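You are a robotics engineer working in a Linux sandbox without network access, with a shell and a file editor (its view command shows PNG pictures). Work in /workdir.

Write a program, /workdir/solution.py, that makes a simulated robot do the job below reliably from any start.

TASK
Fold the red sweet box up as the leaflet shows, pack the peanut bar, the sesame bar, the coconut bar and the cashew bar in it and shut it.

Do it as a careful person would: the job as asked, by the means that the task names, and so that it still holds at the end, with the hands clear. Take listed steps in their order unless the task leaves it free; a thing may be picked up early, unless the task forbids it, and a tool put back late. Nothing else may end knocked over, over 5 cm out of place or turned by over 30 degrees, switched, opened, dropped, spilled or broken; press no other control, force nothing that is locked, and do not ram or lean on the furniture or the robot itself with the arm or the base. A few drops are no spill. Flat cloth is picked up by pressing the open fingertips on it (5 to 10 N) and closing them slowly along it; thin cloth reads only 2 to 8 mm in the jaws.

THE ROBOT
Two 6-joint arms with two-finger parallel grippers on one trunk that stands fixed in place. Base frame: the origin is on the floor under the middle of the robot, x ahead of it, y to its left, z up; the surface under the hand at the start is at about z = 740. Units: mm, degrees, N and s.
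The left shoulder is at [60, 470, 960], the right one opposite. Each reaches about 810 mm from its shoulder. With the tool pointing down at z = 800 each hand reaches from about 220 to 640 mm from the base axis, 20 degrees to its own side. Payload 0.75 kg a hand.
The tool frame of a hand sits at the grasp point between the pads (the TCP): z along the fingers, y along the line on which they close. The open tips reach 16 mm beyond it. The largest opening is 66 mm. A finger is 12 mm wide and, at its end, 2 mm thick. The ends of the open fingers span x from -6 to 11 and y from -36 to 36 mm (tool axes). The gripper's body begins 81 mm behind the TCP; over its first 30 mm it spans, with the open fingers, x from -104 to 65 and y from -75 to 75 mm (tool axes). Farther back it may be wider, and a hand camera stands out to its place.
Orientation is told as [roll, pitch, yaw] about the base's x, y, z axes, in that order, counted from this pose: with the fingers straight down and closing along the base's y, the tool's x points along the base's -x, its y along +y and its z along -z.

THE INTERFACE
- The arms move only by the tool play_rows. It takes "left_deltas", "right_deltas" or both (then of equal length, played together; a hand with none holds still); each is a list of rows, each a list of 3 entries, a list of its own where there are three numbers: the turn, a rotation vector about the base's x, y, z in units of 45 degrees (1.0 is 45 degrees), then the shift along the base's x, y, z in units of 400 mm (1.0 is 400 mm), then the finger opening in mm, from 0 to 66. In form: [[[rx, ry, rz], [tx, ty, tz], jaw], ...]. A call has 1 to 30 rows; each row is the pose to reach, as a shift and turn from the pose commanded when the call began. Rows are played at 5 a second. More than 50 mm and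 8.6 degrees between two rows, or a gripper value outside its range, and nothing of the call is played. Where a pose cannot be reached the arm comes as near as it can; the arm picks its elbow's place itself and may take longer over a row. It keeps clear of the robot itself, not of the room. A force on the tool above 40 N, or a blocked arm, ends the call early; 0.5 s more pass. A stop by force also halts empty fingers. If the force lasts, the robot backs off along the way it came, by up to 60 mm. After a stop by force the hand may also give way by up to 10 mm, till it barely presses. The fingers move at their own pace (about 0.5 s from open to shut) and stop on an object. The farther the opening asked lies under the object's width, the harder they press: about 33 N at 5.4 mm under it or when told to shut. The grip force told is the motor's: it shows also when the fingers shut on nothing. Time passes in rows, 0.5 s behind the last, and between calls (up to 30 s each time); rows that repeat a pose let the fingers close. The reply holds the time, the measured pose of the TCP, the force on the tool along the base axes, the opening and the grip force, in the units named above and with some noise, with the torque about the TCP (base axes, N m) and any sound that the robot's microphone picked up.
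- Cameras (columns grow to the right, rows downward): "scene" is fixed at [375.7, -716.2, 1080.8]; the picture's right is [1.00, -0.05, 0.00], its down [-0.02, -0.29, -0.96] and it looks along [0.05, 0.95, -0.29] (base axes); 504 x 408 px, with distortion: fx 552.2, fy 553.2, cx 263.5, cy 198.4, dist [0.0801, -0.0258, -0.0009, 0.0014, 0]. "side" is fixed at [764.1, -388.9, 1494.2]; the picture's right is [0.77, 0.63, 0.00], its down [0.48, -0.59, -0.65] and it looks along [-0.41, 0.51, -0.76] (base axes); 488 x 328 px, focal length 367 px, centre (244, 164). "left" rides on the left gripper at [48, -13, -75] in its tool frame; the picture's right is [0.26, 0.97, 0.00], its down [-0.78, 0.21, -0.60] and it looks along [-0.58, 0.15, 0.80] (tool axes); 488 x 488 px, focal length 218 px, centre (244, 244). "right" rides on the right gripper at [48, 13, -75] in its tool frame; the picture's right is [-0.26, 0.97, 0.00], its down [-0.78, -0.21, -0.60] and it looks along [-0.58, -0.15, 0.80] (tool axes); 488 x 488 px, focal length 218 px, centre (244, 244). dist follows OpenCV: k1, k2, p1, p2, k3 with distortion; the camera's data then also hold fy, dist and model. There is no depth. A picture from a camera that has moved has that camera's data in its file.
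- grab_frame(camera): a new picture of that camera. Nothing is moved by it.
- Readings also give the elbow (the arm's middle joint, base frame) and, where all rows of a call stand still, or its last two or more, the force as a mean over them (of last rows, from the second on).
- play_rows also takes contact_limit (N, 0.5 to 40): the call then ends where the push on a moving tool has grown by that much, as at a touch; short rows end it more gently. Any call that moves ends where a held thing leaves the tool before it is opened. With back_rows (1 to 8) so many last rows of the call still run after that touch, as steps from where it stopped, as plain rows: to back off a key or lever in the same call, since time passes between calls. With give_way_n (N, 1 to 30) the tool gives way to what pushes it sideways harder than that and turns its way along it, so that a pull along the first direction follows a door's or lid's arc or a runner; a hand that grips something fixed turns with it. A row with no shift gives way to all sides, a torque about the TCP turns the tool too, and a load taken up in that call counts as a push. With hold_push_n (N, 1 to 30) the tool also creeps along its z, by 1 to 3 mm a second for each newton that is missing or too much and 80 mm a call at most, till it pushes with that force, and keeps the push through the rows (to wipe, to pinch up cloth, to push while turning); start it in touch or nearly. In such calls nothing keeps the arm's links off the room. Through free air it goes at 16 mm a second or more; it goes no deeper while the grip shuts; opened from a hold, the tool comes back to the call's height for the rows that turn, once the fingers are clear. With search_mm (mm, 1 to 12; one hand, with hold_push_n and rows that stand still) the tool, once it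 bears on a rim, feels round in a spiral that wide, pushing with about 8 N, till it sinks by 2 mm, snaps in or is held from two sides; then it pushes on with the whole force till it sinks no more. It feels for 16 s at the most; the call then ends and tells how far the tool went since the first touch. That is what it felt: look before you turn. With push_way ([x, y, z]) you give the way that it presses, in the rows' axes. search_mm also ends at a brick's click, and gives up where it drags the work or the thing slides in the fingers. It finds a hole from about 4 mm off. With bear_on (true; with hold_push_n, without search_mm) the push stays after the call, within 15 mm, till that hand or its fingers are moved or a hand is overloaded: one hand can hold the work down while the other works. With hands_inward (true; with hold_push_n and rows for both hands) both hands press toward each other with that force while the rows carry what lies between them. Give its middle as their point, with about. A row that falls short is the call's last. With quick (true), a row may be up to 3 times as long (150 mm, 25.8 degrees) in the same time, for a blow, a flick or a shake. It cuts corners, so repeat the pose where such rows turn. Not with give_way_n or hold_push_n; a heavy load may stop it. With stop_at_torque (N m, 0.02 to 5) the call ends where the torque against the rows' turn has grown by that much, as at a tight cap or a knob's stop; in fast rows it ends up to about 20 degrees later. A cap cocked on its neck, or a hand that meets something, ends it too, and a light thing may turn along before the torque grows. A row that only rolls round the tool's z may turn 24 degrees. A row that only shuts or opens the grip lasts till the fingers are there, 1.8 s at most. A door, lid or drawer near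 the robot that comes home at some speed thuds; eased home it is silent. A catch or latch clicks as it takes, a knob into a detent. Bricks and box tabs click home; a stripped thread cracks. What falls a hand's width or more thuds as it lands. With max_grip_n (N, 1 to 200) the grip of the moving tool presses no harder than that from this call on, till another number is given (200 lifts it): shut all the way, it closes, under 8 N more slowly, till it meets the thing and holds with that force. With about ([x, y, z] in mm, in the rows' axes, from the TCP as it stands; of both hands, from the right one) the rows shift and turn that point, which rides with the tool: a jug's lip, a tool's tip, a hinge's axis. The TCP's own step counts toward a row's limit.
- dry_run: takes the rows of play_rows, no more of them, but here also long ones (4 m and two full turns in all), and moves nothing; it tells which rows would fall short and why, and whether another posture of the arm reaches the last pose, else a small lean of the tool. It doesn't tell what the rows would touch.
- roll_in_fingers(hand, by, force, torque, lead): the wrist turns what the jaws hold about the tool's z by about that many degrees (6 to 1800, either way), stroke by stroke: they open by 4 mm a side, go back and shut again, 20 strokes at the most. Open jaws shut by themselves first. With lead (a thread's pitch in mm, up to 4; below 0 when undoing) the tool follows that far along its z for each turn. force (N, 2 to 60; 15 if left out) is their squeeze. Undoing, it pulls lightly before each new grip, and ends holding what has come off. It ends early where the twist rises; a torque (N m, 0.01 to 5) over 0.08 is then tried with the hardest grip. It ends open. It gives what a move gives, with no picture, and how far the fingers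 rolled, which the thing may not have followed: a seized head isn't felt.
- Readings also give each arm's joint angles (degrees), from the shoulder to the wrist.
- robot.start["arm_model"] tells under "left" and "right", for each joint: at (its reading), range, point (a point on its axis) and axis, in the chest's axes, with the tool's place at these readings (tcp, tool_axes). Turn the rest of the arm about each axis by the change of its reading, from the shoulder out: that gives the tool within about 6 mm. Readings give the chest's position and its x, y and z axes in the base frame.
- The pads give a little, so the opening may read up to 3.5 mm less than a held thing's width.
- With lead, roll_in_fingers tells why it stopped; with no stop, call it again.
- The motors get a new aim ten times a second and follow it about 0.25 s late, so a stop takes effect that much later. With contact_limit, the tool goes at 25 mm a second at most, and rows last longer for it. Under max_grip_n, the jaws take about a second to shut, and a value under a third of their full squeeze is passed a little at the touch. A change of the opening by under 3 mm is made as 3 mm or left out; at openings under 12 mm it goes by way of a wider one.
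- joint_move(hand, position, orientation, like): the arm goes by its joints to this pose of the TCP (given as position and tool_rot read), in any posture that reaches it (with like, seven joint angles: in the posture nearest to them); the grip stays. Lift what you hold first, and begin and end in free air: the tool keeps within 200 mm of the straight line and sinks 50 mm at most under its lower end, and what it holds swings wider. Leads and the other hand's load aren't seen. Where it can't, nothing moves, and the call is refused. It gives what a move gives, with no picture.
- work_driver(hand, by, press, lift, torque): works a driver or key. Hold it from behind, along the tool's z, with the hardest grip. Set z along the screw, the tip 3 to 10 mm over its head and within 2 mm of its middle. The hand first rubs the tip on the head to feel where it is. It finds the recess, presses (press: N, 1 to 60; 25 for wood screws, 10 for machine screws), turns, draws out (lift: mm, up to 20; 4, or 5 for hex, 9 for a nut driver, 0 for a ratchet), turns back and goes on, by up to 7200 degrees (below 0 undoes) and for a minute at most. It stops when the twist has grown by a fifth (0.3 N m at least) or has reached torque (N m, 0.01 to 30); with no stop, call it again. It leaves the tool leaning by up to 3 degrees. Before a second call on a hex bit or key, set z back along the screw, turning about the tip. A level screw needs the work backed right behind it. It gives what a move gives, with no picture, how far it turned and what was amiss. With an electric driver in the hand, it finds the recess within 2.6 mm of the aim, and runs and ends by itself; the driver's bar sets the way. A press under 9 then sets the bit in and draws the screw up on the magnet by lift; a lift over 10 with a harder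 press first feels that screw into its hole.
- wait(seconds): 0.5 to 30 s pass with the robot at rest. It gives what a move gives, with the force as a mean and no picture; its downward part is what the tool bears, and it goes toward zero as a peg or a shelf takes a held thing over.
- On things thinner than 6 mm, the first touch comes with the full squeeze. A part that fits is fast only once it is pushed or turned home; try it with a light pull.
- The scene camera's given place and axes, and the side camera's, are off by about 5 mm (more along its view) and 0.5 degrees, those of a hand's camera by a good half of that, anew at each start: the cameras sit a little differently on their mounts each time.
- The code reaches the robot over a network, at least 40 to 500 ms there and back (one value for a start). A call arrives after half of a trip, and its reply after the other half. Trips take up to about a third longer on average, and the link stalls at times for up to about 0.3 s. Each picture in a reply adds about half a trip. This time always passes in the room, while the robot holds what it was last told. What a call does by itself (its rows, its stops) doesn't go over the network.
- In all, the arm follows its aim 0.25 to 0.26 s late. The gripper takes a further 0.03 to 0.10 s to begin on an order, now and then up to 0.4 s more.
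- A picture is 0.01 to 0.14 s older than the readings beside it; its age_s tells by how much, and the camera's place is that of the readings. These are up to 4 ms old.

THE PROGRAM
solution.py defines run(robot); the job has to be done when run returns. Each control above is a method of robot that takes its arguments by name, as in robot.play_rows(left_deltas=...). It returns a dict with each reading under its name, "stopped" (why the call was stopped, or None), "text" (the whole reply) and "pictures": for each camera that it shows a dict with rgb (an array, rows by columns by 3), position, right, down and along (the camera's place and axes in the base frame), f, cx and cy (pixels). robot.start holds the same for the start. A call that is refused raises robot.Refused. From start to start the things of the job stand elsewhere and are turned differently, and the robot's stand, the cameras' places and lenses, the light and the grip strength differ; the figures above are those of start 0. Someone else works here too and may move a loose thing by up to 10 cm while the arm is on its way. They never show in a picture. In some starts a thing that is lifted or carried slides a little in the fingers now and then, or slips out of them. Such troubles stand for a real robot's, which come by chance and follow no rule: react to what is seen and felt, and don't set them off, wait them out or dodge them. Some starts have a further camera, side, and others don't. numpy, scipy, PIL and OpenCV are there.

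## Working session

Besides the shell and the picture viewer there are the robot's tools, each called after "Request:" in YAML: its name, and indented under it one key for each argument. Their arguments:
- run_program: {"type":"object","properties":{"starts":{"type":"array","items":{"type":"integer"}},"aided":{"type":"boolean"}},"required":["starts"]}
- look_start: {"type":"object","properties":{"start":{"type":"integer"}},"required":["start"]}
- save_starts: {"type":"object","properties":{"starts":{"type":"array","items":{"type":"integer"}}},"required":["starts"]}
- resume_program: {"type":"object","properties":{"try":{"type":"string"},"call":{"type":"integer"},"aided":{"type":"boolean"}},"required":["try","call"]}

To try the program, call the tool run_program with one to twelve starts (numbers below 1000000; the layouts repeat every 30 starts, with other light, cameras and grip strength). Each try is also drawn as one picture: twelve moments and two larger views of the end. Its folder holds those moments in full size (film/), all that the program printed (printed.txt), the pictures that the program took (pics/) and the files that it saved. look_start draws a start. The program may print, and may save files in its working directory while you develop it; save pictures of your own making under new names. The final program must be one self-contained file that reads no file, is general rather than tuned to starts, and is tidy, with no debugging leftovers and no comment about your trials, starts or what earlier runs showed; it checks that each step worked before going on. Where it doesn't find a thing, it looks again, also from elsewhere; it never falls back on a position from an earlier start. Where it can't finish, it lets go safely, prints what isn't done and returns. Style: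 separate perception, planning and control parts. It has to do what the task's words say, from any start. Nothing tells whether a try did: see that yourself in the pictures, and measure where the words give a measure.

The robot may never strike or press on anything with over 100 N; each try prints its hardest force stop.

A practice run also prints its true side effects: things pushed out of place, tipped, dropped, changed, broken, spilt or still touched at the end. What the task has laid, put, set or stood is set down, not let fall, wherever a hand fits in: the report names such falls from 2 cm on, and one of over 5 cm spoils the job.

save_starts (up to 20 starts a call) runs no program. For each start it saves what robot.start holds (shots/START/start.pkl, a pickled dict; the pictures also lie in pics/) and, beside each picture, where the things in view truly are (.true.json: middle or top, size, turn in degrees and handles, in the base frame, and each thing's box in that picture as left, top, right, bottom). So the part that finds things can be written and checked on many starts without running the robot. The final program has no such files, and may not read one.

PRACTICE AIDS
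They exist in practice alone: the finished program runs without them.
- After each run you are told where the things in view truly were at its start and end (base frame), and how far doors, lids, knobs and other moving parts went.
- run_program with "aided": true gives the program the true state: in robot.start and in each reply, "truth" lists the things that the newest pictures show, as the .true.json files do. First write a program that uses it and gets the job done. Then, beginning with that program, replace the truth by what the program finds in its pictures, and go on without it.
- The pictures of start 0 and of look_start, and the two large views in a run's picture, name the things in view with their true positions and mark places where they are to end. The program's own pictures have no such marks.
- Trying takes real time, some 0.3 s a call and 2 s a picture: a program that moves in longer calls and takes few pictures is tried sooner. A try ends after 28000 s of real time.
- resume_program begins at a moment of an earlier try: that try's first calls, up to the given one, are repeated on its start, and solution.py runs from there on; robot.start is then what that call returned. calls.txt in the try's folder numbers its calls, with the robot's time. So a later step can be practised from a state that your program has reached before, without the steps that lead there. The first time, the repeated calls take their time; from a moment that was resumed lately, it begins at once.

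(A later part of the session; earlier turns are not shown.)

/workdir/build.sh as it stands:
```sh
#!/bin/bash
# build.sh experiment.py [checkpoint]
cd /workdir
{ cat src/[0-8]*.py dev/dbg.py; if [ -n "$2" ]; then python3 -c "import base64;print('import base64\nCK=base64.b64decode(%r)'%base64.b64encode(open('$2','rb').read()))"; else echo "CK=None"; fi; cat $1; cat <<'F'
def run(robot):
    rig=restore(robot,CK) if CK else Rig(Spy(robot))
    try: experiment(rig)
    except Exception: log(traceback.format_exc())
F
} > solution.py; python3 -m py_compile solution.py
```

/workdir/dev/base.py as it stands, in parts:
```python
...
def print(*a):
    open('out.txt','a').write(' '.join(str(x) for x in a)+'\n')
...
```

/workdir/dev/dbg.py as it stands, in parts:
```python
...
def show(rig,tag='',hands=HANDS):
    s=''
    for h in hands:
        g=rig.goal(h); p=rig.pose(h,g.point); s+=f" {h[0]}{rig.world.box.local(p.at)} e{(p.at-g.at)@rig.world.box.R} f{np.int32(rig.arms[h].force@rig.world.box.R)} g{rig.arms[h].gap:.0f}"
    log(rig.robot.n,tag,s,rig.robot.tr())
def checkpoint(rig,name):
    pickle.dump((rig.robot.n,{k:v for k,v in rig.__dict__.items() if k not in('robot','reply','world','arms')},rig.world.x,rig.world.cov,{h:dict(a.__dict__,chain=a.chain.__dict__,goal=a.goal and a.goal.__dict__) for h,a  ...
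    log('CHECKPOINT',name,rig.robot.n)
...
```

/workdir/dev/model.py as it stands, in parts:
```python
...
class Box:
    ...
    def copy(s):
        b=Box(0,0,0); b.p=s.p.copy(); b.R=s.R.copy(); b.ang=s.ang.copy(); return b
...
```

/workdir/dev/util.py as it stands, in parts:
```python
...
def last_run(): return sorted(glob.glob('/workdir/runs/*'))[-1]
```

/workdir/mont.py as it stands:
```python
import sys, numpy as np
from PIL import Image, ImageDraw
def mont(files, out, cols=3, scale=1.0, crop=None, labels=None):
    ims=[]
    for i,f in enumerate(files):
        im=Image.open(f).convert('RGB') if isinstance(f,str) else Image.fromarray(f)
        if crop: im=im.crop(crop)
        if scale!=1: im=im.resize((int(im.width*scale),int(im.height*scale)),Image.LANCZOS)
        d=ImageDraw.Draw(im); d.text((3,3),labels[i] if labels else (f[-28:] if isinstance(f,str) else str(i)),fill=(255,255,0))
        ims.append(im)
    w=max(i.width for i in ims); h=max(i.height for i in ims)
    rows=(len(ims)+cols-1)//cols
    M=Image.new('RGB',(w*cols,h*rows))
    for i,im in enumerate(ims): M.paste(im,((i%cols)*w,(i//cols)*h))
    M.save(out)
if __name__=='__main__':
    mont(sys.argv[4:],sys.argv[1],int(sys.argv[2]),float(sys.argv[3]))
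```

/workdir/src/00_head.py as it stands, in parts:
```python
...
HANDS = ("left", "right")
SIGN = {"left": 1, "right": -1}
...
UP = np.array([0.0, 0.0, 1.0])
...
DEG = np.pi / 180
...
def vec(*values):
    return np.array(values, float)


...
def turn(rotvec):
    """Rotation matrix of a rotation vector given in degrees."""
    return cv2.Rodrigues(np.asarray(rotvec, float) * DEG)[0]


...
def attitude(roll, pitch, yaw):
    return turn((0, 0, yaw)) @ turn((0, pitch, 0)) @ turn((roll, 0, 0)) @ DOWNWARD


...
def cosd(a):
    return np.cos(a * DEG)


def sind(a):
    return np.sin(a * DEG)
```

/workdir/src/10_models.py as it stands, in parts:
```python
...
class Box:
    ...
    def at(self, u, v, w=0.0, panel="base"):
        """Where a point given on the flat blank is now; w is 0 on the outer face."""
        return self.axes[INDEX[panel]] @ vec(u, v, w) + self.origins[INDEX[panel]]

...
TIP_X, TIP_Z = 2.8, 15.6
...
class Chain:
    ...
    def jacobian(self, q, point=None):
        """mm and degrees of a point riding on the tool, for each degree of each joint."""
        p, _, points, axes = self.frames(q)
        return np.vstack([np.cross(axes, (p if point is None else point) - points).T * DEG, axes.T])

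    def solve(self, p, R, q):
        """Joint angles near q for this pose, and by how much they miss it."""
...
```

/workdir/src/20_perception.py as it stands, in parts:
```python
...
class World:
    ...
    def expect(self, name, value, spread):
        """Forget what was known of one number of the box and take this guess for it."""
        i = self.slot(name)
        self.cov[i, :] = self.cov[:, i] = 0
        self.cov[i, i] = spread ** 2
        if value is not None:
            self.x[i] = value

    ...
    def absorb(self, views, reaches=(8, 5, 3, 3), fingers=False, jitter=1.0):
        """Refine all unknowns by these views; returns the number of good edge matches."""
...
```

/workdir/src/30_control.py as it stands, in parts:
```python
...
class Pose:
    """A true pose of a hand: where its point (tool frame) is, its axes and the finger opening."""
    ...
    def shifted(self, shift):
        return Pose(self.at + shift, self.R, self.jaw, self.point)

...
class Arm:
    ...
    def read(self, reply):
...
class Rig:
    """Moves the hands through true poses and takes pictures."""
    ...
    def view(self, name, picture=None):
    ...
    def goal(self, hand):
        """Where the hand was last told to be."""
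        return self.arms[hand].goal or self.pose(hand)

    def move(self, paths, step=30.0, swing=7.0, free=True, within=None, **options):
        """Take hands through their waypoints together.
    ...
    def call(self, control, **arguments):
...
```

Request:
resume_program:
  try: "runs/007_start2"
  call: 14
  aided: true

```text
start 2: the program ran to its end; ended at 45 s after 18 calls; force stops 0; side effects: sweet box right side is still touched; sweet box left side is still touched; picture: runs/010_start2/film.png
truly, at the start (base frame, mm): red sweet box middle [380.0, -21.0, 741.0], turned -91.0 degrees; peanut bar middle [338.0, 253.0, 748.0], turned -105.0 degrees; red sweet box inside top [381.0, -21.0, 743.0], turned -91.0 degrees; sesame bar middle [489.0, 209.0, 748.0], turned 85.0 degrees; coconut bar middle [281.0, -263.0, 748.0], turned 62.0 degrees; cashew bar middle [376.0, -287.0, 748.0], turned 52.0 degrees; red sweet box right side middle [377.0, -144.0, 741.0], turned to 0.0 degrees (shut 90.0, open 0.0); red sweet box right back ear middle [459.0, -145.0, 741.0], turned to 0.0 degrees (shut 90.0, open 0.0); red sweet box right front ear middle [292.0, -141.0, 741.0], turned to -0.0 degrees (shut 90.0, open 0.0); red sweet box back wall middle [463.0, -24.0, 741.0], turned to -0.0 degrees (shut 90.0, open 0.0); red sweet box right lid wing middle [541.0, -138.0, 741.0], turned to 0.0 degrees (shut 90.0, open 0.0); red sweet box front wall middle [296.0, -19.0, 741.0], turned to -0.0 degrees (shut 90.0, open 0.0); red sweet box wall top middle [273.0, -19.0, 741.0], turned to -0.0 degrees (shut 90.0, open 0.0); red sweet box inner wall middle [249.0, -18.0, 741.0], turned to 0.0 degrees (shut 90.0, open 0.0); red sweet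 box lid middle [541.0, -26.0, 741.0], turned to -0.0 degrees (shut 90.0, open 0.0); red sweet box left front ear middle [298.0, 103.0, 741.0], turned to -0.0 degrees (shut 90.0, open 0.0)
truly, at the end (base frame, mm): red sweet box middle [386.0, -23.0, 750.0], turned -92.0 degrees; peanut bar middle [338.0, 253.0, 748.0], turned -105.0 degrees; red sweet box inside top [388.0, -23.0, 752.0], turned -92.0 degrees; sesame bar middle [489.0, 209.0, 748.0], turned 85.0 degrees; coconut bar middle [281.0, -263.0, 748.0], turned 62.0 degrees; cashew bar middle [376.0, -287.0, 748.0], turned 52.0 degrees; red sweet box left side middle [389.0, 99.0, 749.0], turned to -0.0 degrees (shut 90.0, open 0.0); red sweet box right side middle [383.0, -145.0, 751.0], turned to -0.0 degrees (shut 90.0, open 0.0); red sweet box left back ear middle [472.0, 97.0, 749.0], turned to 0.1 degrees (shut 90.0, open 0.0); red sweet box right back ear middle [465.0, -147.0, 751.0], turned to 0.0 degrees (shut 90.0, open 0.0); red sweet box right front ear middle [298.0, -143.0, 752.0], turned to 0.0 degrees (shut 90.0, open 0.0); red sweet box left front ear middle [305.0, 101.0, 750.0], turned to 0.0 degrees (shut 90.0, open 0.0); red sweet box back wall middle [469.0, -25.0, 750.0], turned to -0.1 degrees (shut 90.0, open 0.0); red sweet box front wall middle [303.0, -21.0, 751.0], turned to 0.0 degrees (shut 90.0, open 0.0); red sweet box wall top middle [279.0, -20.0, 751.0], turned to -0.0 degrees (shut 90.0, open 0.0); red sweet box left lid wing middle [553.0, 84.0, 748.0], turned to 0.0 degrees (shut 90.0, open 0.0)
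truly, parts that move: red sweet box right side turns from 90 (shut) to 0 (open) degrees: 0 at the start, 0 to 0 on the way, -0 at the end; red sweet box right back ear turns from 90 (shut) to 0 (open) degrees: 0 at the start, 0 to 0 on the way, 0 at the end; red sweet box right front ear turns from 90 (shut) to 0 (open) degrees: -0 at the start, -0 to -0 on the way, 0 at the end; red sweet box back wall turns from 90 (shut) to 0 (open) degrees: -0 at the start, -0.1 to -0 on the way, -0.1 at the end; red sweet box right lid wing turns from 90 (shut) to 0 (open) degrees: 0 at the start, 0 to 0 on the way, 0 at the end; red sweet box front wall turns from 90 (shut) to 0 (open) degrees: -0 at the start, -0 to -0 on the way, 0 at the end; red sweet box wall top turns from 90 (shut) to 0 (open) degrees: -0 at the start, -0 to -0 on the way, -0 at the end; red sweet box inner wall turns from 90 (shut) to 0 (open) degrees: 0 at the start, 0 to 0 on the way, -0 at the end
```

```bash
cd /workdir && d=$(ls -d runs/*|tail -1); cat $d/out.txt | cut -c1-220; ls $d/pics
```

```text
26 near  l[  0.6 145.    1.6] e[ 0.6 -0.5  0.5] f[ 4 -5  2] g66 r[  -0.3 -146.3    1.1] e[-0.3 -0.8  0.1] f[-4 -3 -1] g66  box[381 -24 742] y-1
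CHECKPOINT near 26
27 push  l[  2.7 143.4   1.5] e[ 2.7 12.7  0.5] f[-14  20  12] g66 r[   0.6 -140.8    0.6] e[  0.6 -10.1  -0.4] f[-13 -16  11] g66  box[382 -22 742] y-2
28 lift 4  l[  4.5 143.1   1.8] e[ 4.5 12.4 -3.3] f[ 1  3 -6] g66 r[   4.1 -141.     1.4] e[  4.1 -10.3  -3.6] f[ 0 -7 -6] g66  box[385 -23 742] y-1
29 lift 8  l[  4.7 143.1   3.6] e[ 4.7 12.4 -5.5] f[ 1  4 -7] g66 r[   4.  -141.3    5.1] e[  4.  -10.6  -3.9] f[ 2 -4 -8] g66  box[385 -23 744] y-2 TILT1
30 lift 14  l[  5.2 142.7   9.2] e[ 5.2 12.  -5.8] f[ 2  4 -8] g66 r[   4.1 -141.6   10. ] e[  4.1 -10.9  -5. ] f[ 0 -5 -9] g66  box[386 -23 750] y-2
027_left.json
027_left.png
028_right.json
028_right.png
039_right.json
039_right.png
040_side.json
040_side.png
```

```bash
cd /workdir && cat > dev/x5.py <<'E'
def experiment(rig):
    W=rig.world; B=W.box
    def P(h,r,a,tilt,w=0,j=66):
        s=SIGN[h]; low=0.6+2.4*sind(min(tilt,10))
        return Pose(B.at(0,s*(101.5+r*cosd(a)),low+r*sind(a)+w),B.R@attitude(-s*tilt,0,0),j,vec(TIP_X,s*j/2,TIP_Z))
    h='right'
    rig.move({h:[P(h,55,0,10,40),P(h,52,0,10,8)],'left':rig.goal('left').shifted(-3*UP)},free=False)
    W.expect('x',None,5);W.expect('y',None,5);W.expect('yaw',None,1); W.absorb([rig.view(h)]); B=W.box
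    rig.move({h:P(h,44,0,10)},step=3,within=0.6); show(rig,'near')
    rig.move({h:P(h,41.2-12,0,10),'left':rig.goal('left').shifted(B.R@vec(0,-5,0))},step=4,free=False); show(rig,'push')
    for w in (6,14):
        rig.move({h:P(h,41.2-12,0,10,w)},step=2,free=False); show(rig,f'lift {w}')
    if rig.robot.T['right side']['now']<6: return
    for a,t in ((40,15),(55,25)):
        rig.move({h:P(h,31,a,t)},step=3,free=False); show(rig,f'arc {a}')
    rig.view('right')
    checkpoint(rig,'up')
    rig.move({h:P(h,70,20,25)},step=5); show(rig,'released')
    rig.call(rig.robot.wait,seconds=10); show(rig,'later')
    def Q(r,a):
        return Pose(B.at(0,-(101.5+r*cosd(a)),1.5+r*sind(a)),B.R@attitude(35,0,0),0)
    rig.move({h:[Q(70,20),Q(55,6),Q(33,10)]},step=10)
    last=10
    for top in (50,70,90,110,130,150):
        rig.move({h:[Q(33,a) for a in np.arange(last,top+1,10)]},step=5,free=False); show(rig,f'to {top}')
        last=max(10,top-70)
        rig.move({h:[Q(33,a) for a in np.arange(top,last-1,-10)]},step=5,free=False); show(rig,f'back',[h])
    rig.call(rig.robot.wait,seconds=30); show(rig,'later',[h]); rig.view('right'); rig.view('side')
E
./build.sh dev/x5.py runs/007_start2/held.ck
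```

```text
(no output)
```

Request:
resume_program:
  try: "runs/007_start2"
  call: 14
  aided: true

```text
start 2: the program ran to its end; ended at 35 s after 9 calls; force stops 0; side effects: sweet box is still touched; picture: runs/011_start2/film.png
truly, at the start (base frame, mm): red sweet box middle [380.0, -21.0, 741.0], turned -91.0 degrees; peanut bar middle [338.0, 253.0, 748.0], turned -105.0 degrees; red sweet box inside top [381.0, -21.0, 743.0], turned -91.0 degrees; sesame bar middle [489.0, 209.0, 748.0], turned 85.0 degrees; coconut bar middle [281.0, -263.0, 748.0], turned 62.0 degrees; cashew bar middle [376.0, -287.0, 748.0], turned 52.0 degrees; red sweet box right side middle [377.0, -144.0, 741.0], turned to 0.0 degrees (shut 90.0, open 0.0); red sweet box right back ear middle [459.0, -145.0, 741.0], turned to 0.0 degrees (shut 90.0, open 0.0); red sweet box right front ear middle [292.0, -141.0, 741.0], turned to -0.0 degrees (shut 90.0, open 0.0); red sweet box back wall middle [463.0, -24.0, 741.0], turned to -0.0 degrees (shut 90.0, open 0.0); red sweet box right lid wing middle [541.0, -138.0, 741.0], turned to 0.0 degrees (shut 90.0, open 0.0); red sweet box front wall middle [296.0, -19.0, 741.0], turned to -0.0 degrees (shut 90.0, open 0.0); red sweet box wall top middle [273.0, -19.0, 741.0], turned to -0.0 degrees (shut 90.0, open 0.0); red sweet box inner wall middle [249.0, -18.0, 741.0], turned to 0.0 degrees (shut 90.0, open 0.0); red sweet box lid middle [541.0, -26.0, 741.0], turned to -0.0 degrees (shut 90.0, open 0.0); red sweet box left front ear middle [298.0, 103.0, 741.0], turned to -0.0 degrees (shut 90.0, open 0.0)
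truly, at the end (base frame, mm): red sweet box middle [384.0, -26.0, 741.0], turned -91.0 degrees; peanut bar middle [338.0, 253.0, 748.0], turned -105.0 degrees; red sweet box inside top [386.0, -26.0, 743.0], turned -91.0 degrees; sesame bar middle [489.0, 209.0, 748.0], turned 85.0 degrees; coconut bar middle [281.0, -263.0, 748.0], turned 62.0 degrees; cashew bar middle [376.0, -287.0, 748.0], turned 52.0 degrees; red sweet box right side middle [382.0, -149.0, 741.0], turned to -0.0 degrees (shut 90.0, open 0.0); red sweet box left side middle [386.0, 96.0, 742.0], turned to 0.0 degrees (shut 90.0, open 0.0); red sweet box back wall middle [467.0, -28.0, 742.0], turned to 0.0 degrees (shut 90.0, open 0.0); red sweet box right back ear middle [465.0, -150.0, 742.0], turned to 0.0 degrees (shut 90.0, open 0.0); red sweet box right front ear middle [297.0, -147.0, 742.0], turned to 0.0 degrees (shut 90.0, open 0.0); red sweet box front wall middle [301.0, -25.0, 742.0], turned to 0.0 degrees (shut 90.0, open 0.0); red sweet box left back ear middle [469.0, 94.0, 742.0], turned to 0.0 degrees (shut 90.0, open 0.0); red sweet box wall top middle [277.0, -25.0, 742.0], turned to -0.0 degrees (shut 90.0, open 0.0); red sweet box left front ear middle [301.0, 97.0, 742.0], turned to 0.0 degrees (shut 90.0, open 0.0); red sweet box inner wall middle [254.0, -24.0, 742.0], turned to -0.0 degrees (shut 90.0, open 0.0)
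truly, parts that move: red sweet box right side turns from 90 (shut) to 0 (open) degrees: 0 at the start, 0 to 2.4 on the way, -0 at the end; red sweet box right back ear turns from 90 (shut) to 0 (open) degrees: 0 at the start, 0 to 0 on the way, 0 at the end; red sweet box right front ear turns from 90 (shut) to 0 (open) degrees: -0 at the start, -0 to -0 on the way, 0 at the end; red sweet box back wall turns from 90 (shut) to 0 (open) degrees: -0 at the start, -0 to -0 on the way, 0 at the end; red sweet box right lid wing turns from 90 (shut) to 0 (open) degrees: 0 at the start, 0 to 0 on the way, 0 at the end; red sweet box front wall turns from 90 (shut) to 0 (open) degrees: -0 at the start, -0 to -0 on the way, 0 at the end; red sweet box wall top turns from 90 (shut) to 0 (open) degrees: -0 at the start, -0 to -0 on the way, -0 at the end; red sweet box inner wall turns from 90 (shut) to 0 (open) degrees: 0 at the start, 0 to 0 on the way, -0 at the end
```

```bash
cd /workdir && d=$(ls -d runs/*|tail -1); cat $d/out.txt | cut -c1-220; ls $d/pics
```

```text
20 near  l[ 1.2 29.1  4.2] e[ 4.  -4.   8.2] f[-5  6 10] g0 r[   1.4 -146.5    0.8] e[ 1.4 -1.  -0.2] f[7 6 0] g66  box[383 -26 741] y-1
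21 push  l[ 2.6 27.1  4.1] e[ 5.4 -1.   8.1] f[-8 12 13] g0 r[   2.2 -143.8    0.5] e[  2.2 -13.1  -0.5] f[-13 -17  11] g66  box[383 -27 741] y-1
22 lift 6  l[ 2.9 26.9  4.1] e[ 5.7 -1.2  8.1] f[-7 11 13] g0 r[   3.4 -143.3    2.5] e[  3.4 -12.6  -4.5] f[-3 -8 -7] g66 rs:2.4 box[384 -26 741] y-1
23 lift 14  l[ 3.1 26.7  4.1] e[ 5.9 -1.4  8.1] f[-6 11 12] g0 r[   0.  -132.5   15. ] e[ 0.  -1.8  0. ] f[ 0  0 -7] g66  box[384 -26 741] y-1
020_right.json
020_right.png
```

```bash
cd /workdir && cat > dev/x6.py <<'E'
def experiment(rig):
    W=rig.world; B=W.box
    def P(h,r,a,tilt,w=0,j=66):
        s=SIGN[h]; low=0.6+2.4*sind(min(tilt,10))
        return Pose(B.at(0,s*(101.5+r*cosd(a)),low+r*sind(a)+w),B.R@attitude(-s*tilt,0,0),j,vec(TIP_X,s*j/2,TIP_Z))
    h='right'
    rig.move({'left':rig.goal('left').shifted(-3*UP+B.R@vec(0,-3,0))},free=False)
    for tilt,push in ((10,12),(4,12),(25,12),(10,7),(10,20)):
        rig.move({h:[P(h,55,0,tilt,40),P(h,52,0,tilt,8)]})
        W.expect('x',None,5);W.expect('y',None,5);W.expect('yaw',None,1); W.absorb([rig.view(h)]); B=W.box
        rig.move({h:P(h,44,0,tilt)},step=3,within=0.6); show(rig,f'--- tilt {tilt} push {push}',[h])
        rig.move({h:P(h,41.2-push,0,tilt)},step=4,free=False); show(rig,'push',[h])
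        for w in (2,4,5,6,7,8,9,10,12,14,17,20):
            rig.move({h:P(h,41.2-push,0,tilt,w)},step=2,free=False); show(rig,f'lift {w}',[h])
            if tilt==10 and push==12 and w in(2,5,6,7,8): rig.view(h)
            if w>6 and rig.robot.T['right side']['now']<1.2: break
        else: break
    else: return
    checkpoint(rig,'up')
E
./build.sh dev/x6.py runs/007_start2/held.ck
```

```text
(no output)
```

Request:
resume_program:
  try: "runs/007_start2"
  call: 14
  aided: true

```text
start 2: the program ran to its end; ended at 115 s after 80 calls; force stops 0; side effects: sweet box is still touched; sweet box right side is still touched; picture: runs/012_start2/film.png
truly, at the start (base frame, mm): red sweet box middle [380.0, -21.0, 741.0], turned -91.0 degrees; peanut bar middle [338.0, 253.0, 748.0], turned -105.0 degrees; red sweet box inside top [381.0, -21.0, 743.0], turned -91.0 degrees; sesame bar middle [489.0, 209.0, 748.0], turned 85.0 degrees; coconut bar middle [281.0, -263.0, 748.0], turned 62.0 degrees; cashew bar middle [376.0, -287.0, 748.0], turned 52.0 degrees; red sweet box right side middle [377.0, -144.0, 741.0], turned to 0.0 degrees (shut 90.0, open 0.0); red sweet box right back ear middle [459.0, -145.0, 741.0], turned to 0.0 degrees (shut 90.0, open 0.0); red sweet box right front ear middle [292.0, -141.0, 741.0], turned to -0.0 degrees (shut 90.0, open 0.0); red sweet box back wall middle [463.0, -24.0, 741.0], turned to -0.0 degrees (shut 90.0, open 0.0); red sweet box right lid wing middle [541.0, -138.0, 741.0], turned to 0.0 degrees (shut 90.0, open 0.0); red sweet box front wall middle [296.0, -19.0, 741.0], turned to -0.0 degrees (shut 90.0, open 0.0); red sweet box wall top middle [273.0, -19.0, 741.0],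 turned to -0.0 degrees (shut 90.0, open 0.0); red sweet box inner wall middle [249.0, -18.0, 741.0], turned to 0.0 degrees (shut 90.0, open 0.0); red sweet box lid middle [541.0, -26.0, 741.0], turned to -0.0 degrees (shut 90.0, open 0.0); red sweet box left front ear middle [298.0, 103.0, 741.0], turned to -0.0 degrees (shut 90.0, open 0.0)
truly, at the end (base frame, mm): red sweet box middle [390.0, -23.0, 741.0], turned -88.0 degrees; peanut bar middle [338.0, 253.0, 748.0], turned -105.0 degrees; red sweet box inside top [392.0, -23.0, 743.0], turned -88.0 degrees; sesame bar middle [489.0, 209.0, 748.0], turned 85.0 degrees; coconut bar middle [281.0, -263.0, 748.0], turned 62.0 degrees; cashew bar middle [376.0, -287.0, 748.0], turned 52.0 degrees; red sweet box right side middle [395.0, -145.0, 742.0], turned to 1.0 degrees (shut 90.0, open 0.0); red sweet box right back ear middle [478.0, -141.0, 742.0], turned to 0.0 degrees (shut 90.0, open 0.0); red sweet box back wall middle [473.0, -19.0, 741.0], turned to 0.0 degrees (shut 90.0, open 0.0); red sweet box left side middle [385.0, 99.0, 742.0], turned to 0.0 degrees (shut 90.0, open 0.0); red sweet box front wall middle [307.0, -26.0, 742.0], turned to 0.0 degrees (shut 90.0, open 0.0); red sweet box right front ear middle [311.0, -148.0, 742.0], turned to 0.0 degrees (shut 90.0, open 0.0); red sweet box wall top middle [283.0, -27.0, 742.0], turned to -0.0 degrees (shut 90.0, open 0.0); red sweet box left back ear middle [468.0, 103.0, 742.0], turned to 0.0 degrees (shut 90.0, open 0.0); red sweet box left front ear middle [300.0, 96.0, 742.0], turned to 0.0 degrees (shut 90.0, open 0.0); red sweet box inner wall middle [260.0, -28.0, 742.0], turned to -0.0 degrees (shut 90.0, open 0.0)
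truly, parts that move: red sweet box right side turns from 90 (shut) to 0 (open) degrees: 0 at the start, 0 to 9.1 on the way, 1 at the end; red sweet box right back ear turns from 90 (shut) to 0 (open) degrees: 0 at the start, 0 to 0 on the way, 0 at the end; red sweet box right front ear turns from 90 (shut) to 0 (open) degrees: -0 at the start, -0 to -0 on the way, 0 at the end; red sweet box back wall turns from 90 (shut) to 0 (open) degrees: -0 at the start, -0 to -0 on the way, 0 at the end; red sweet box right lid wing turns from 90 (shut) to 0 (open) degrees: 0 at the start, 0 to 0 on the way, 0 at the end; red sweet box front wall turns from 90 (shut) to 0 (open) degrees: -0 at the start, -0 to -0 on the way, 0 at the end; red sweet box wall top turns from 90 (shut) to 0 (open) degrees: -0 at the start, -0 to -0 on the way, -0 at the end; red sweet box inner wall turns from 90 (shut) to 0 (open) degrees: 0 at the start, 0 to 0 on the way, -0 at the end
```

```bash
cd /workdir && d=$(ls -d runs/*|tail -1); cat $d/out.txt | cut -c1-220; ls $d/pics/*.png
```

```text
21 --- tilt 10 push 12  r[   0.  -146.1    0.9] e[ 0.  -0.6 -0.1] f[-4 -5  0] g66  box[384 -28 741] y-1
22 push  r[   0.3 -142.3    0.8] e[  0.3 -11.6  -0.2] f[-14 -17  13] g66  box[384 -28 741] y-1
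23 lift 2  r[   1.1 -141.9    1. ] e[  1.1 -11.2  -2. ] f[ 0 -6  0] g66  box[384 -28 741] y-1
25 lift 4  r[   2.7 -141.5    0.9] e[  2.7 -10.8  -4.1] f[-1 -5 -5] g66  box[385 -27 741] y-1
26 lift 5  r[   3.4 -141.7    1.9] e[  3.4 -11.   -4.1] f[-4 -8 -5] g66 rs:1.2 box[385 -27 741] y-1
28 lift 6  r[   3.7 -141.6    2.3] e[  3.7 -10.9  -4.7] f[-3 -9 -5] g66 rs:1.7 box[385 -27 741] y-1
30 lift 7  r[   4.1 -141.2    2.5] e[  4.1 -10.5  -5.5] f[ 1 -5 -5] g66 rs:2.1 box[385 -27 741] y0
32 lift 8  r[   4.2 -141.3    2.8] e[  4.2 -10.6  -6.2] f[ 4 -2 -9] g66 rs:2.4 box[385 -27 741] y0
34 lift 9  r[   3.9 -141.4    3. ] e[  3.9 -10.7  -7. ] f[ 3 -3 -8] g66 rs:2.8 box[385 -27 741] y0
35 lift 10  r[   3.9 -141.6    3.2] e[  3.9 -10.9  -7.8] f[ 3 -2 -9] g66 rs:3.2 box[385 -27 741] y0
36 lift 12  r[   4.  -141.4    6.2] e[  4.  -10.7  -6.8] f[  2  -1 -10] g66 rs:7.0 box[385 -27 741] y0
37 lift 14  r[   0.1 -133.9   11.3] e[ 0.1 -3.2 -3.7] f[ 1  0 -6] g66  box[385 -27 741] y0
43 --- tilt 4 push 12  r[  -0.6 -146.3    1.2] e[-0.6 -0.8  0.4] f[-2 -3  0] g66  box[386 -27 741] y0
44 push  r[   0.3 -142.4    1.2] e[  0.3 -11.7   0.4] f[-14 -17  14] g66  box[386 -27 741] y0
45 lift 2  r[   0.6 -142.2    1.2] e[  0.6 -11.5  -1.5] f[-2 -6 -2] g66  box[386 -27 741] y0
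46 lift 4  r[   1.  -142.1    1.6] e[  1.  -11.4  -3.2] f[-4 -8 -4] g66 rs:0.8 box[386 -27 741] y0
47 lift 5  r[   1.6 -141.7    2.1] e[  1.6 -11.   -3.7] f[-6 -8 -4] g66 rs:1.7 box[386 -27 741] y0
48 lift 6  r[   1.8 -141.7    2.4] e[  1.8 -11.   -4.4] f[-1 -6 -5] g66 rs:2.1 box[386 -27 741] y0
49 lift 7  r[   1.7 -141.7    2.7] e[  1.7 -11.   -5.1] f[ 0 -5 -7] g66 rs:2.5 box[386 -27 741] y0
50 lift 8  r[   1.8 -141.7    2.9] e[  1.8 -11.   -5.9] f[-1 -5 -7] g66 rs:2.9 box[386 -27 741] y0
51 lift 9  r[   1.8 -141.5    3.3] e[  1.8 -10.8  -6.5] f[ 0 -5 -8] g66 rs:3.5 box[386 -27 741] y0
52 lift 10  r[   1.8 -141.6    3.8] e[  1.8 -10.9  -6.9] f[ 0 -4 -9] g66 rs:4.1 box[386 -27 741] y0
53 lift 12  r[   1.8 -141.4    5.6] e[  1.8 -10.7  -7.1] f[  0  -3 -10] g66 rs:6.6 box[386 -27 741] y0
54 lift 14  r[   1.7 -141.6    6.3] e[  1.7 -10.9  -8.4] f[ 1 -2 -9] g66 rs:7.4 box[386 -27 741] y0
55 lift 17  r[   0.8 -135.7   13.2] e[ 0.8 -5.  -4.5] f[ 0  0 -6] g66  box[386 -27 741] y0
61 --- tilt 25 push 12  r[   1.  -144.5    1.7] e[1.  1.  0.7] f[1 0 0] g65  box[386 -27 741] y0
62 push  r[   4.1 -141.6    1.7] e[  4.1 -10.9   0.7] f[-14 -16  15] g66  box[387 -26 741] y0
63 lift 2  r[   4.4 -141.4    2. ] e[  4.4 -10.7  -1. ] f[-6 -9 -2] g66  box[387 -26 741] y1
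64 lift 4  r[   5.  -141.1    2.3] e[  5.  -10.4  -2.7] f[-2 -6 -4] g66  box[388 -26 741] y1
65 lift 5  r[   5.1 -141.1    2.5] e[  5.1 -10.4  -3.5] f[-2 -6 -4] g66 rs:0.6 box[388 -26 741] y1
66 lift 6  r[   5.3 -141.2    2.6] e[  5.3 -10.5  -4.4] f[-2 -7 -5] g66 rs:0.8 box[388 -26 741] y1
67 lift 7  r[   5.2 -141.2    2.8] e[  5.2 -10.5  -5.2] f[ 1 -4 -7] g66 rs:1.1 box[388 -26 741] y1
73 --- tilt 10 push 7  r[   1.4 -146.9    1.3] e[ 1.4 -1.4  0.3] f[ 0 -2  2] g66 rs:1.3 box[388 -26 741] y1
74 push  r[   2.2 -142.4    1.3] e[ 2.2 -6.7  0.3] f[-11 -13  10] g66 rs:1.3 box[388 -26 741] y1
75 lift 2  r[   2.6 -142.2    2.2] e[ 2.6 -6.5 -0.8] f[-3 -6 -1] g66 rs:2.2 box[388 -26 741] y1
76 lift 4  r[   2.7 -142.1    2.3] e[ 2.7 -6.4 -2.7] f[ 0 -2 -5] g66 rs:2.4 box[388 -26 741] y1
77 lift 5  r[   2.8 -142.1    2.6] e[ 2.8 -6.4 -3.4] f[-1 -4 -5] g66 rs:2.7 box[388 -26 741] y1
78 lift 6  r[   2.8 -142.1    2.8] e[ 2.8 -6.4 -4.2] f[ 1 -2 -7] g66 rs:3.0 box[388 -26 741] y1
79 lift 7  r[   2.8 -142.     2.9] e[ 2.8 -6.3 -5.1] f[ 4  0 -9] g66 rs:3.3 box[388 -26 741] y1
80 lift 8  r[   2.9 -142.1    3.5] e[ 2.9 -6.4 -5.6] f[  3   0 -10] g66 rs:4.0 box[388 -26 741] y1
81 lift 9  r[   2.7 -141.9    4. ] e[ 2.7 -6.2 -6.1] f[  4   0 -10] g66 rs:4.6 box[388 -26 741] y1
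82 lift 10  r[   2.7 -141.9    5.2] e[ 2.7 -6.2 -5.9] f[ 4  0 -9] g66 rs:6.5 box[388 -26 741] y1
83 lift 12  r[   2.8 -141.6    7.3] e[ 2.8 -5.9 -5.7] f[  6   2 -10] g66 rs:9.1 box[388 -26 741] y1
84 lift 14  r[   0.1 -136.    12.6] e[ 0.1 -0.3 -2.4] f[ 1  1 -6] g66  box[388 -26 741] y1
88 --- tilt 10 push 20  r[   0.1 -145.6    1.3] e[ 0.1 -0.1  0.3] f[1 0 4] g66  box[388 -26 741] y1
89 push  r[   5.5 -139.9    1.5] e[  5.5 -17.2   0.4] f[-16 -21  18] g66  box[389 -24 741] y2
90 lift 2  r[   7.6 -138.9    1.5] e[  7.6 -16.2  -1.5] f[-1 -9 -1] g66  box[390 -23 741] y2
91 lift 4  r[   8.2 -138.3    1.8] e[  8.2 -15.6  -3.3] f[ 3 -6 -4] g66  box[390 -23 741] y2
92 lift 5  r[   8.3 -138.2    1.6] e[  8.3 -15.5  -4.5] f[ 2 -4 -5] g66  box[390 -23 741] y2
93 lift 6  r[   8.3 -138.1    1.8] e[  8.3 -15.4  -5.3] f[ 4 -4 -6] g66 rs:0.7 box[390 -23 741] y2
94 lift 7  r[   8.3 -138.1    2. ] e[  8.3 -15.4  -6.1] f[ 3 -4 -7] g66 rs:0.9 box[390 -23 741] y2
runs/012_start2/pics/022_right.png
runs/012_start2/pics/030_right.png
runs/012_start2/pics/034_right.png
runs/012_start2/pics/036_right.png
runs/012_start2/pics/038_right.png
runs/012_start2/pics/040_right.png
runs/012_start2/pics/047_right.png
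runs/012_start2/pics/069_right.png
runs/012_start2/pics/084_right.png
runs/012_start2/pics/104_right.png
```

```bash
cd /workdir && cat >> dev/dbg.py <<'E'
_call=Rig.call
def _logged_call(rig,control,**a):
    ok=_call(rig,control,**a); rec={'n':rig.robot.n,'ok':ok,'stopped':rig.reply['stopped']}
    for h,A in rig.arms.items():
        if h+'_torque' in rig.reply:
            rec[h]=dict(q=A.q,cmd=A.chain.solve(*A.command,A.q)[0],w=np.r_[rig.reply[h+'_force'],rig.reply[h+'_torque']],J=A.chain.jacobian(A.q),lean=A.lean.copy(),trail=A.trail.copy(),moved=h+'_deltas' in a)
    pickle.dump(rec,open('states.pkl','ab')); return ok
Rig.call=_logged_call
E
cat > dev/x7.py <<'E'
def experiment(rig):
    W=rig.world; B=W.box; rng=np.random.default_rng(0)
    hold=Pose(B.at(0,-40,3),B.R@attitude(30,0,0),0)
    rig.move({'right':hold.shifted(15*UP)},within=1)
    rig.move({'right':hold.shifted(-8*UP)},step=5,free=False); show(rig,'hold')
    g={h:rig.goal(h) for h in HANDS}
    for k in range(24):
        P={}
        for h in HANDS:
            s=rng.normal(size=3)*[4,4,2]-[0,0,2]
            P[h]=Pose(g[h].at+s,turn(rng.normal(size=3)*2)@g[h].R,0)
        rig.move(P,step=5,free=False); rig.call(rig.robot.wait,seconds=0.6)
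    show(rig)
E
./build.sh dev/x7.py runs/007_start2/held.ck
```

```text
(no output)
```

Request:
resume_program:
  try: "runs/007_start2"
  call: 14
  aided: true

```text
start 2: the program ran to its end; ended at 92 s after 53 calls; force stops 0; side effects: sweet box is still touched; picture: runs/013_start2/film.png
truly, at the start (base frame, mm): red sweet box middle [380.0, -21.0, 741.0], turned -91.0 degrees; peanut bar middle [338.0, 253.0, 748.0], turned -105.0 degrees; red sweet box inside top [381.0, -21.0, 743.0], turned -91.0 degrees; sesame bar middle [489.0, 209.0, 748.0], turned 85.0 degrees; coconut bar middle [281.0, -263.0, 748.0], turned 62.0 degrees; cashew bar middle [376.0, -287.0, 748.0], turned 52.0 degrees; red sweet box right side middle [377.0, -144.0, 741.0], turned to 0.0 degrees (shut 90.0, open 0.0); red sweet box right back ear middle [459.0, -145.0, 741.0], turned to 0.0 degrees (shut 90.0, open 0.0); red sweet box right front ear middle [292.0, -141.0, 741.0], turned to -0.0 degrees (shut 90.0, open 0.0); red sweet box back wall middle [463.0, -24.0, 741.0], turned to -0.0 degrees (shut 90.0, open 0.0); red sweet box right lid wing middle [541.0, -138.0, 741.0], turned to 0.0 degrees (shut 90.0, open 0.0); red sweet box front wall middle [296.0, -19.0, 741.0], turned to -0.0 degrees (shut 90.0, open 0.0); red sweet box wall top middle [273.0, -19.0, 741.0], turned to -0.0 degrees (shut 90.0, open 0.0); red sweet box inner wall middle [249.0, -18.0, 741.0], turned to 0.0 degrees (shut 90.0, open 0.0); red sweet box lid middle [541.0, -26.0, 741.0], turned to -0.0 degrees (shut 90.0, open 0.0); red sweet box left front ear middle [298.0, 103.0, 741.0], turned to -0.0 degrees (shut 90.0, open 0.0)
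truly, at the end (base frame, mm): red sweet box middle [393.0, -20.0, 741.0], turned -92.0 degrees; peanut bar middle [338.0, 253.0, 748.0], turned -105.0 degrees; red sweet box inside top [395.0, -20.0, 743.0], turned -92.0 degrees; sesame bar middle [489.0, 209.0, 748.0], turned 85.0 degrees; coconut bar middle [281.0, -263.0, 748.0], turned 62.0 degrees; cashew bar middle [376.0, -287.0, 748.0], turned 52.0 degrees; red sweet box right side middle [390.0, -142.0, 742.0], turned to 0.0 degrees (shut 90.0, open 0.0); red sweet box front wall middle [310.0, -17.0, 742.0], turned to 0.0 degrees (shut 90.0, open 0.0); red sweet box left side middle [397.0, 102.0, 742.0], turned to 0.0 degrees (shut 90.0, open 0.0); red sweet box back wall middle [477.0, -22.0, 742.0], turned to 0.0 degrees (shut 90.0, open 0.0); red sweet box wall top middle [286.0, -17.0, 742.0], turned to -0.0 degrees (shut 90.0, open 0.0); red sweet box right front ear middle [305.0, -139.0, 742.0], turned to 0.0 degrees (shut 90.0, open 0.0); red sweet box left front ear middle [312.0, 104.0, 742.0], turned to 0.0 degrees (shut 90.0, open 0.0); red sweet box right back ear middle [472.0, -144.0, 742.0], turned to 0.0 degrees (shut 90.0, open 0.0); red sweet box left back ear middle [479.0, 100.0, 742.0], turned to 0.0 degrees (shut 90.0, open 0.0); red sweet box inner wall middle [263.0, -16.0, 742.0], turned to -0.0 degrees (shut 90.0, open 0.0)
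truly, parts that move: red sweet box right side turns from 90 (shut) to 0 (open) degrees: 0 at the start, 0 to 0 on the way, 0 at the end; red sweet box right back ear turns from 90 (shut) to 0 (open) degrees: 0 at the start, 0 to 0 on the way, 0 at the end; red sweet box right front ear turns from 90 (shut) to 0 (open) degrees: -0 at the start, -0 to -0 on the way, 0 at the end; red sweet box back wall turns from 90 (shut) to 0 (open) degrees: -0 at the start, -0 to -0 on the way, 0 at the end; red sweet box right lid wing turns from 90 (shut) to 0 (open) degrees: 0 at the start, 0 to 0 on the way, 0 at the end; red sweet box front wall turns from 90 (shut) to 0 (open) degrees: -0 at the start, -0 to -0 on the way, 0 at the end; red sweet box wall top turns from 90 (shut) to 0 (open) degrees: -0 at the start, -0 to -0 on the way, -0 at the end; red sweet box inner wall turns from 90 (shut) to 0 (open) degrees: 0 at the start, 0 to 0 on the way, -0 at the end
```

```bash
cd /workdir && cat >> dev/util.py <<'E'
def load_states(d):
    out=[]
    with open(d+'/states.pkl','rb') as f:
        while True:
            try: out.append(pickle.load(f))
            except EOFError: return out
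E
cat > dev/an8.py <<'E'
exec(open('/workdir/dev/util.py').read())
S=load_states(last_run())
for h in HANDS:
    R=[s[h] for s in S[5:] if not s['left']['moved'] and not s['right']['moved']]
    E=np.array([r['cmd']-r['q'] for r in R]); T=np.array([-(r['J'][:3].T@r['w'][:3]/DEG/1000+r['J'][3:].T@r['w'][3:]) for r in R])
    for j in range(6):
        A=np.c_[E[:,j],np.ones(len(E))]; c=np.linalg.lstsq(A,T[:,j],rcond=None)[0]
        print(h,j,'kp Nm/rad %.1f'%(c[0]/DEG),'zero at %.2f deg'%(-c[1]/c[0]),'resid %.3f'%np.std(A@c-T[:,j]),'range e',E[:,j].min().round(2),E[:,j].max().round(2),'trail',R[-1]['trail'][j])
E
python3 dev/an8.py; cat $(ls -d runs/*|tail -1)/out.txt
```

```text
left 0 kp Nm/rad 85.0 zero at 0.07 deg resid 0.585 range e -0.92 1.01 trail [0.26 0.19]
left 1 kp Nm/rad 152.8 zero at -0.78 deg resid 0.953 range e -0.88 1.25 trail [-0.37  0.77]
left 2 kp Nm/rad 203.0 zero at -1.64 deg resid 1.009 range e -2.22 -0.53 trail [-1.88  0.3 ]
left 3 kp Nm/rad 3.2 zero at 0.74 deg resid 0.175 range e -4.22 -2.65 trail [-3.04  0.14]
left 4 kp Nm/rad 32.9 zero at 0.96 deg resid 1.178 range e 0.37 1.36 trail [0.96 0.18]
left 5 kp Nm/rad 0.7 zero at 5.08 deg resid 0.075 range e 2.25 3.9 trail [3.12 0.15]
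right 0 kp Nm/rad 83.4 zero at -0.10 deg resid 0.461 range e -1.14 1.05 trail [-0.02  0.2 ]
right 1 kp Nm/rad 194.0 zero at -0.73 deg resid 0.773 range e -0.67 1.5 trail [-0.55  0.74]
right 2 kp Nm/rad 232.7 zero at -1.09 deg resid 0.869 range e -1.39 0.07 trail [-1.14  0.36]
right 3 kp Nm/rad 12.0 zero at -1.05 deg resid 0.209 range e -4.41 -1.42 trail [-1.96  0.14]
right 4 kp Nm/rad 155.4 zero at 1.15 deg resid 1.159 range e 0.39 1.4 trail [1.09 0.3 ]
right 5 kp Nm/rad 0.1 zero at 46.00 deg resid 0.086 range e 0.81 3.85 trail [1.77 0.16]
19 hold  l[ 3.1 26.8  4.2] e[ 3.1 -3.2  5.2] f[-4  6 10] g0 r[  2.2 -36.1   3.6] e[2.2 3.9 8.6] f[-11 -13  18] g0  box[382 -25 741] y-1
67   l[ 6.2 25.2  3.8] e[ 6.  -1.8  9.4] f[-8 11 15] g0 r[  6.1 -30.4   3.9] e[ 6.9 11.7 16.8] f[7 9 3] g0  box[393 -20 741] y-2
```

```bash
cd /workdir && cat > dev/an9.py <<'E'
exec(open('/workdir/dev/util.py').read())
S=load_states(last_run())
for h in HANDS:
    R=[s[h] for s in S[5:] if not s['left']['moved'] and not s['right']['moved']]
    print(h,'q',R[0]['q'])
    E=np.array([r['cmd']-r['q'] for r in R]); Wr=np.array([r['w'] for r in R])
    A=np.c_[E,np.ones(len(E))]; c=np.linalg.lstsq(A,Wr,rcond=None)[0]; print('resid',np.std(A@c-Wr,axis=0),'spread',Wr.std(0))
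    J=R[len(R)//2]['J']; JT=np.c_[J[:3].T/DEG/1000,J[3:].T]
    print((-JT@c[:6].T/DEG).round(0))
    for r in R[:12]: print(r['cmd']-r['q'],r['w'],-(r['J'][:3].T@r['w'][:3]/DEG/1000+r['J'][3:].T@r['w'][3:]))
E
python3 dev/an9.py
```

```text
left q [47.52 44.96 89.88 53.18 26.26 -1.29]
resid [1.49 1.83 0.99 0.04 0.15 0.09] spread [6.9  7.17 7.24 0.06 0.19 0.16]
[[  61.  -34.   22.  -31.   28.  -30.]
 [  30.  185.  101.  -50.  -60.  -65.]
 [  43.  -39.  151. -133.  -19.  -82.]
 [  -0.   -0.  -19.   17.   -7.   11.]
 [  24.  -56.   43.  -52.   14.  -28.]
 [   0.   -1.    2.    1.  -10.    2.]]
[ 0.51 -0.77 -1.12 -2.93  0.61  2.88] [ 7.1  -5.9  -2.9   0.08  0.24 -0.22] [ 1.12  0.04  2.34 -0.18  1.08  0.05]
[ 1.01 -0.51 -0.83 -3.21  0.91  2.7 ] [ 7.5  -6.9   0.9   0.04 -0.21  0.06] [ 1.28  2.7   4.21 -0.48  1.59  0.08]
[-0.25  1.07 -1.97 -4.02  0.48  3.51] [-10.    10.9   13.    -0.08  -0.02   0.14] [-0.95  4.23 -1.58  0.   -1.81 -0.1 ]
[ 0.64 -0.83 -1.2  -4.22  1.28  3.9 ] [ 7.8  -6.7  -5.2  -0.05  0.3  -0.08] [ 1.35 -0.99  2.09 -0.24  1.2  -0.1 ]
[-0.92  0.78 -1.18 -3.51  0.68  2.89] [-5.4   2.1  10.   -0.07 -0.2   0.17] [-1.63  4.64  1.2  -0.42 -0.87 -0.01]
[ 0.77  0.73 -2.22 -3.68  1.04  3.66] [-6.3   7.5   7.5  -0.04 -0.16  0.22] [-0.26  2.28 -1.27  0.06 -1.   -0.09]
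[-0.18 -0.88 -1.42 -3.5   0.63  3.4 ] [ 6.8  -8.2  -5.4   0.02  0.22 -0.26] [ 0.22 -0.98  2.2  -0.24  0.87  0.07]
[ 0.46 -0.8  -0.97 -3.28  0.84  3.32] [ 5.4  -4.   -3.6  -0.06  0.14  0.  ] [ 1.2  -0.71  1.35 -0.15  0.92 -0.08]
[-0.28  1.03 -1.51 -2.76  0.42  2.39] [-9.6  10.   15.2   0.02 -0.15  0.08] [-1.16  5.68 -0.53 -0.03 -1.72  0.03]
[ 0.4  -0.68 -0.81 -3.29  1.08  2.88] [ 7.9  -7.7  -3.6  -0.14  0.31 -0.07] [ 1.11  0.17  2.97 -0.52  1.26 -0.13]
[-0.83  0.84 -1.67 -2.77  0.37  2.29] [-10.     9.3   12.5   -0.04  -0.08   0.11] [-1.53  4.15 -1.33 -0.   -1.91 -0.04]
[-0.7  -0.57 -1.67 -2.75  1.36  2.6 ] [ 0.1  -1.1  -1.8  -0.1  -0.11  0.16] [-0.14 -0.67 -0.06 -0.09  0.21 -0.07]
right q [43.51 39.85 97.   45.32 26.1   7.06]
resid [1.78 1.57 1.32 0.04 0.16 0.13] spread [7.78 7.59 9.01 0.07 0.23 0.18]
[[ 57. -14.  38.  26. -15.  24.]
 [ 11. 226.  87.  14. -38.  17.]
 [ 30. -26. 165. -76.  35. -52.]
 [  6.   1. -18.  16.  -5.  11.]
 [ 21. -52.  65. -18.  45. -17.]
 [  5.   1.   1.   2.  -1.   1.]]
[-0.09  1.42 -1.39 -2.41  0.69  2.06] [-13.3  -13.9   23.6    0.04   0.45   0.11] [-0.83  8.15 -1.16 -0.23 -2.72 -0.13]
[-0.34 -0.26 -0.42 -2.3   1.07  1.46] [ 4.6   5.2  -0.6   0.1   0.13  0.  ] [ 0.1   1.04  2.51 -0.49  0.58 -0.08]
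[ 0.01 -0.32 -0.55 -3.5   1.4   2.76] [ 6.4   7.6  -1.2   0.03 -0.17 -0.16] [ 0.18  1.51  3.7  -0.64  1.29 -0.04]
[-0.46  1.17 -1.1  -1.62  0.48  0.81] [-12.9  -12.7   17.5    0.04  -0.09  -0.19] [-0.75  5.54 -2.06  0.01 -2.58 -0.11]
[ 0.64 -0.62 -0.01 -2.69  0.68  1.96] [ 8.7   6.1  -2.2   0.05  0.18  0.14] [ 1.29  0.88  3.48 -0.38  1.22  0.01]
[-0.46  1.21 -1.38 -1.64  0.77  1.1 ] [-13.1  -12.1   18.5    0.07   0.02  -0.12] [-1.14  6.11 -1.71 -0.19 -2.5  -0.12]
[ 0.42 -0.26 -0.56 -1.44  1.09  1.19] [ 5.9   1.8   3.1  -0.03  0.3   0.25] [ 1.53  2.48  2.81 -0.16  0.86  0.07]
[ 0.1   1.09 -0.8  -2.14  1.32  1.21] [-6.   -5.9  14.5   0.12 -0.15 -0.2 ] [-0.25  6.06  0.99 -0.39 -0.83 -0.1 ]
[-0.13 -0.31 -0.74 -2.37  1.18  1.75] [ 7.6   7.7  -3.3   0.1   0.26  0.03] [ 0.4   0.35  3.25 -0.54  1.26 -0.11]
[-0.31  0.94 -1.22 -1.66  1.    1.19] [ -9.8  -10.1   15.7   -0.12  -0.18  -0.09] [-0.4   5.26 -1.17  0.15 -1.74  0.02]
[ 1.05 -0.17 -0.38 -2.08  0.72  1.89] [ 5.2  -0.6   4.    0.03  0.39  0.17] [ 2.08  2.46  2.2  -0.16  0.69 -0.05]
[ 0.97  1.   -0.88 -1.7   1.27  1.54] [-4.5  -7.4  14.   -0.07 -0.26 -0.03] [ 0.71  5.66  0.74  0.04 -0.52  0.12]
```

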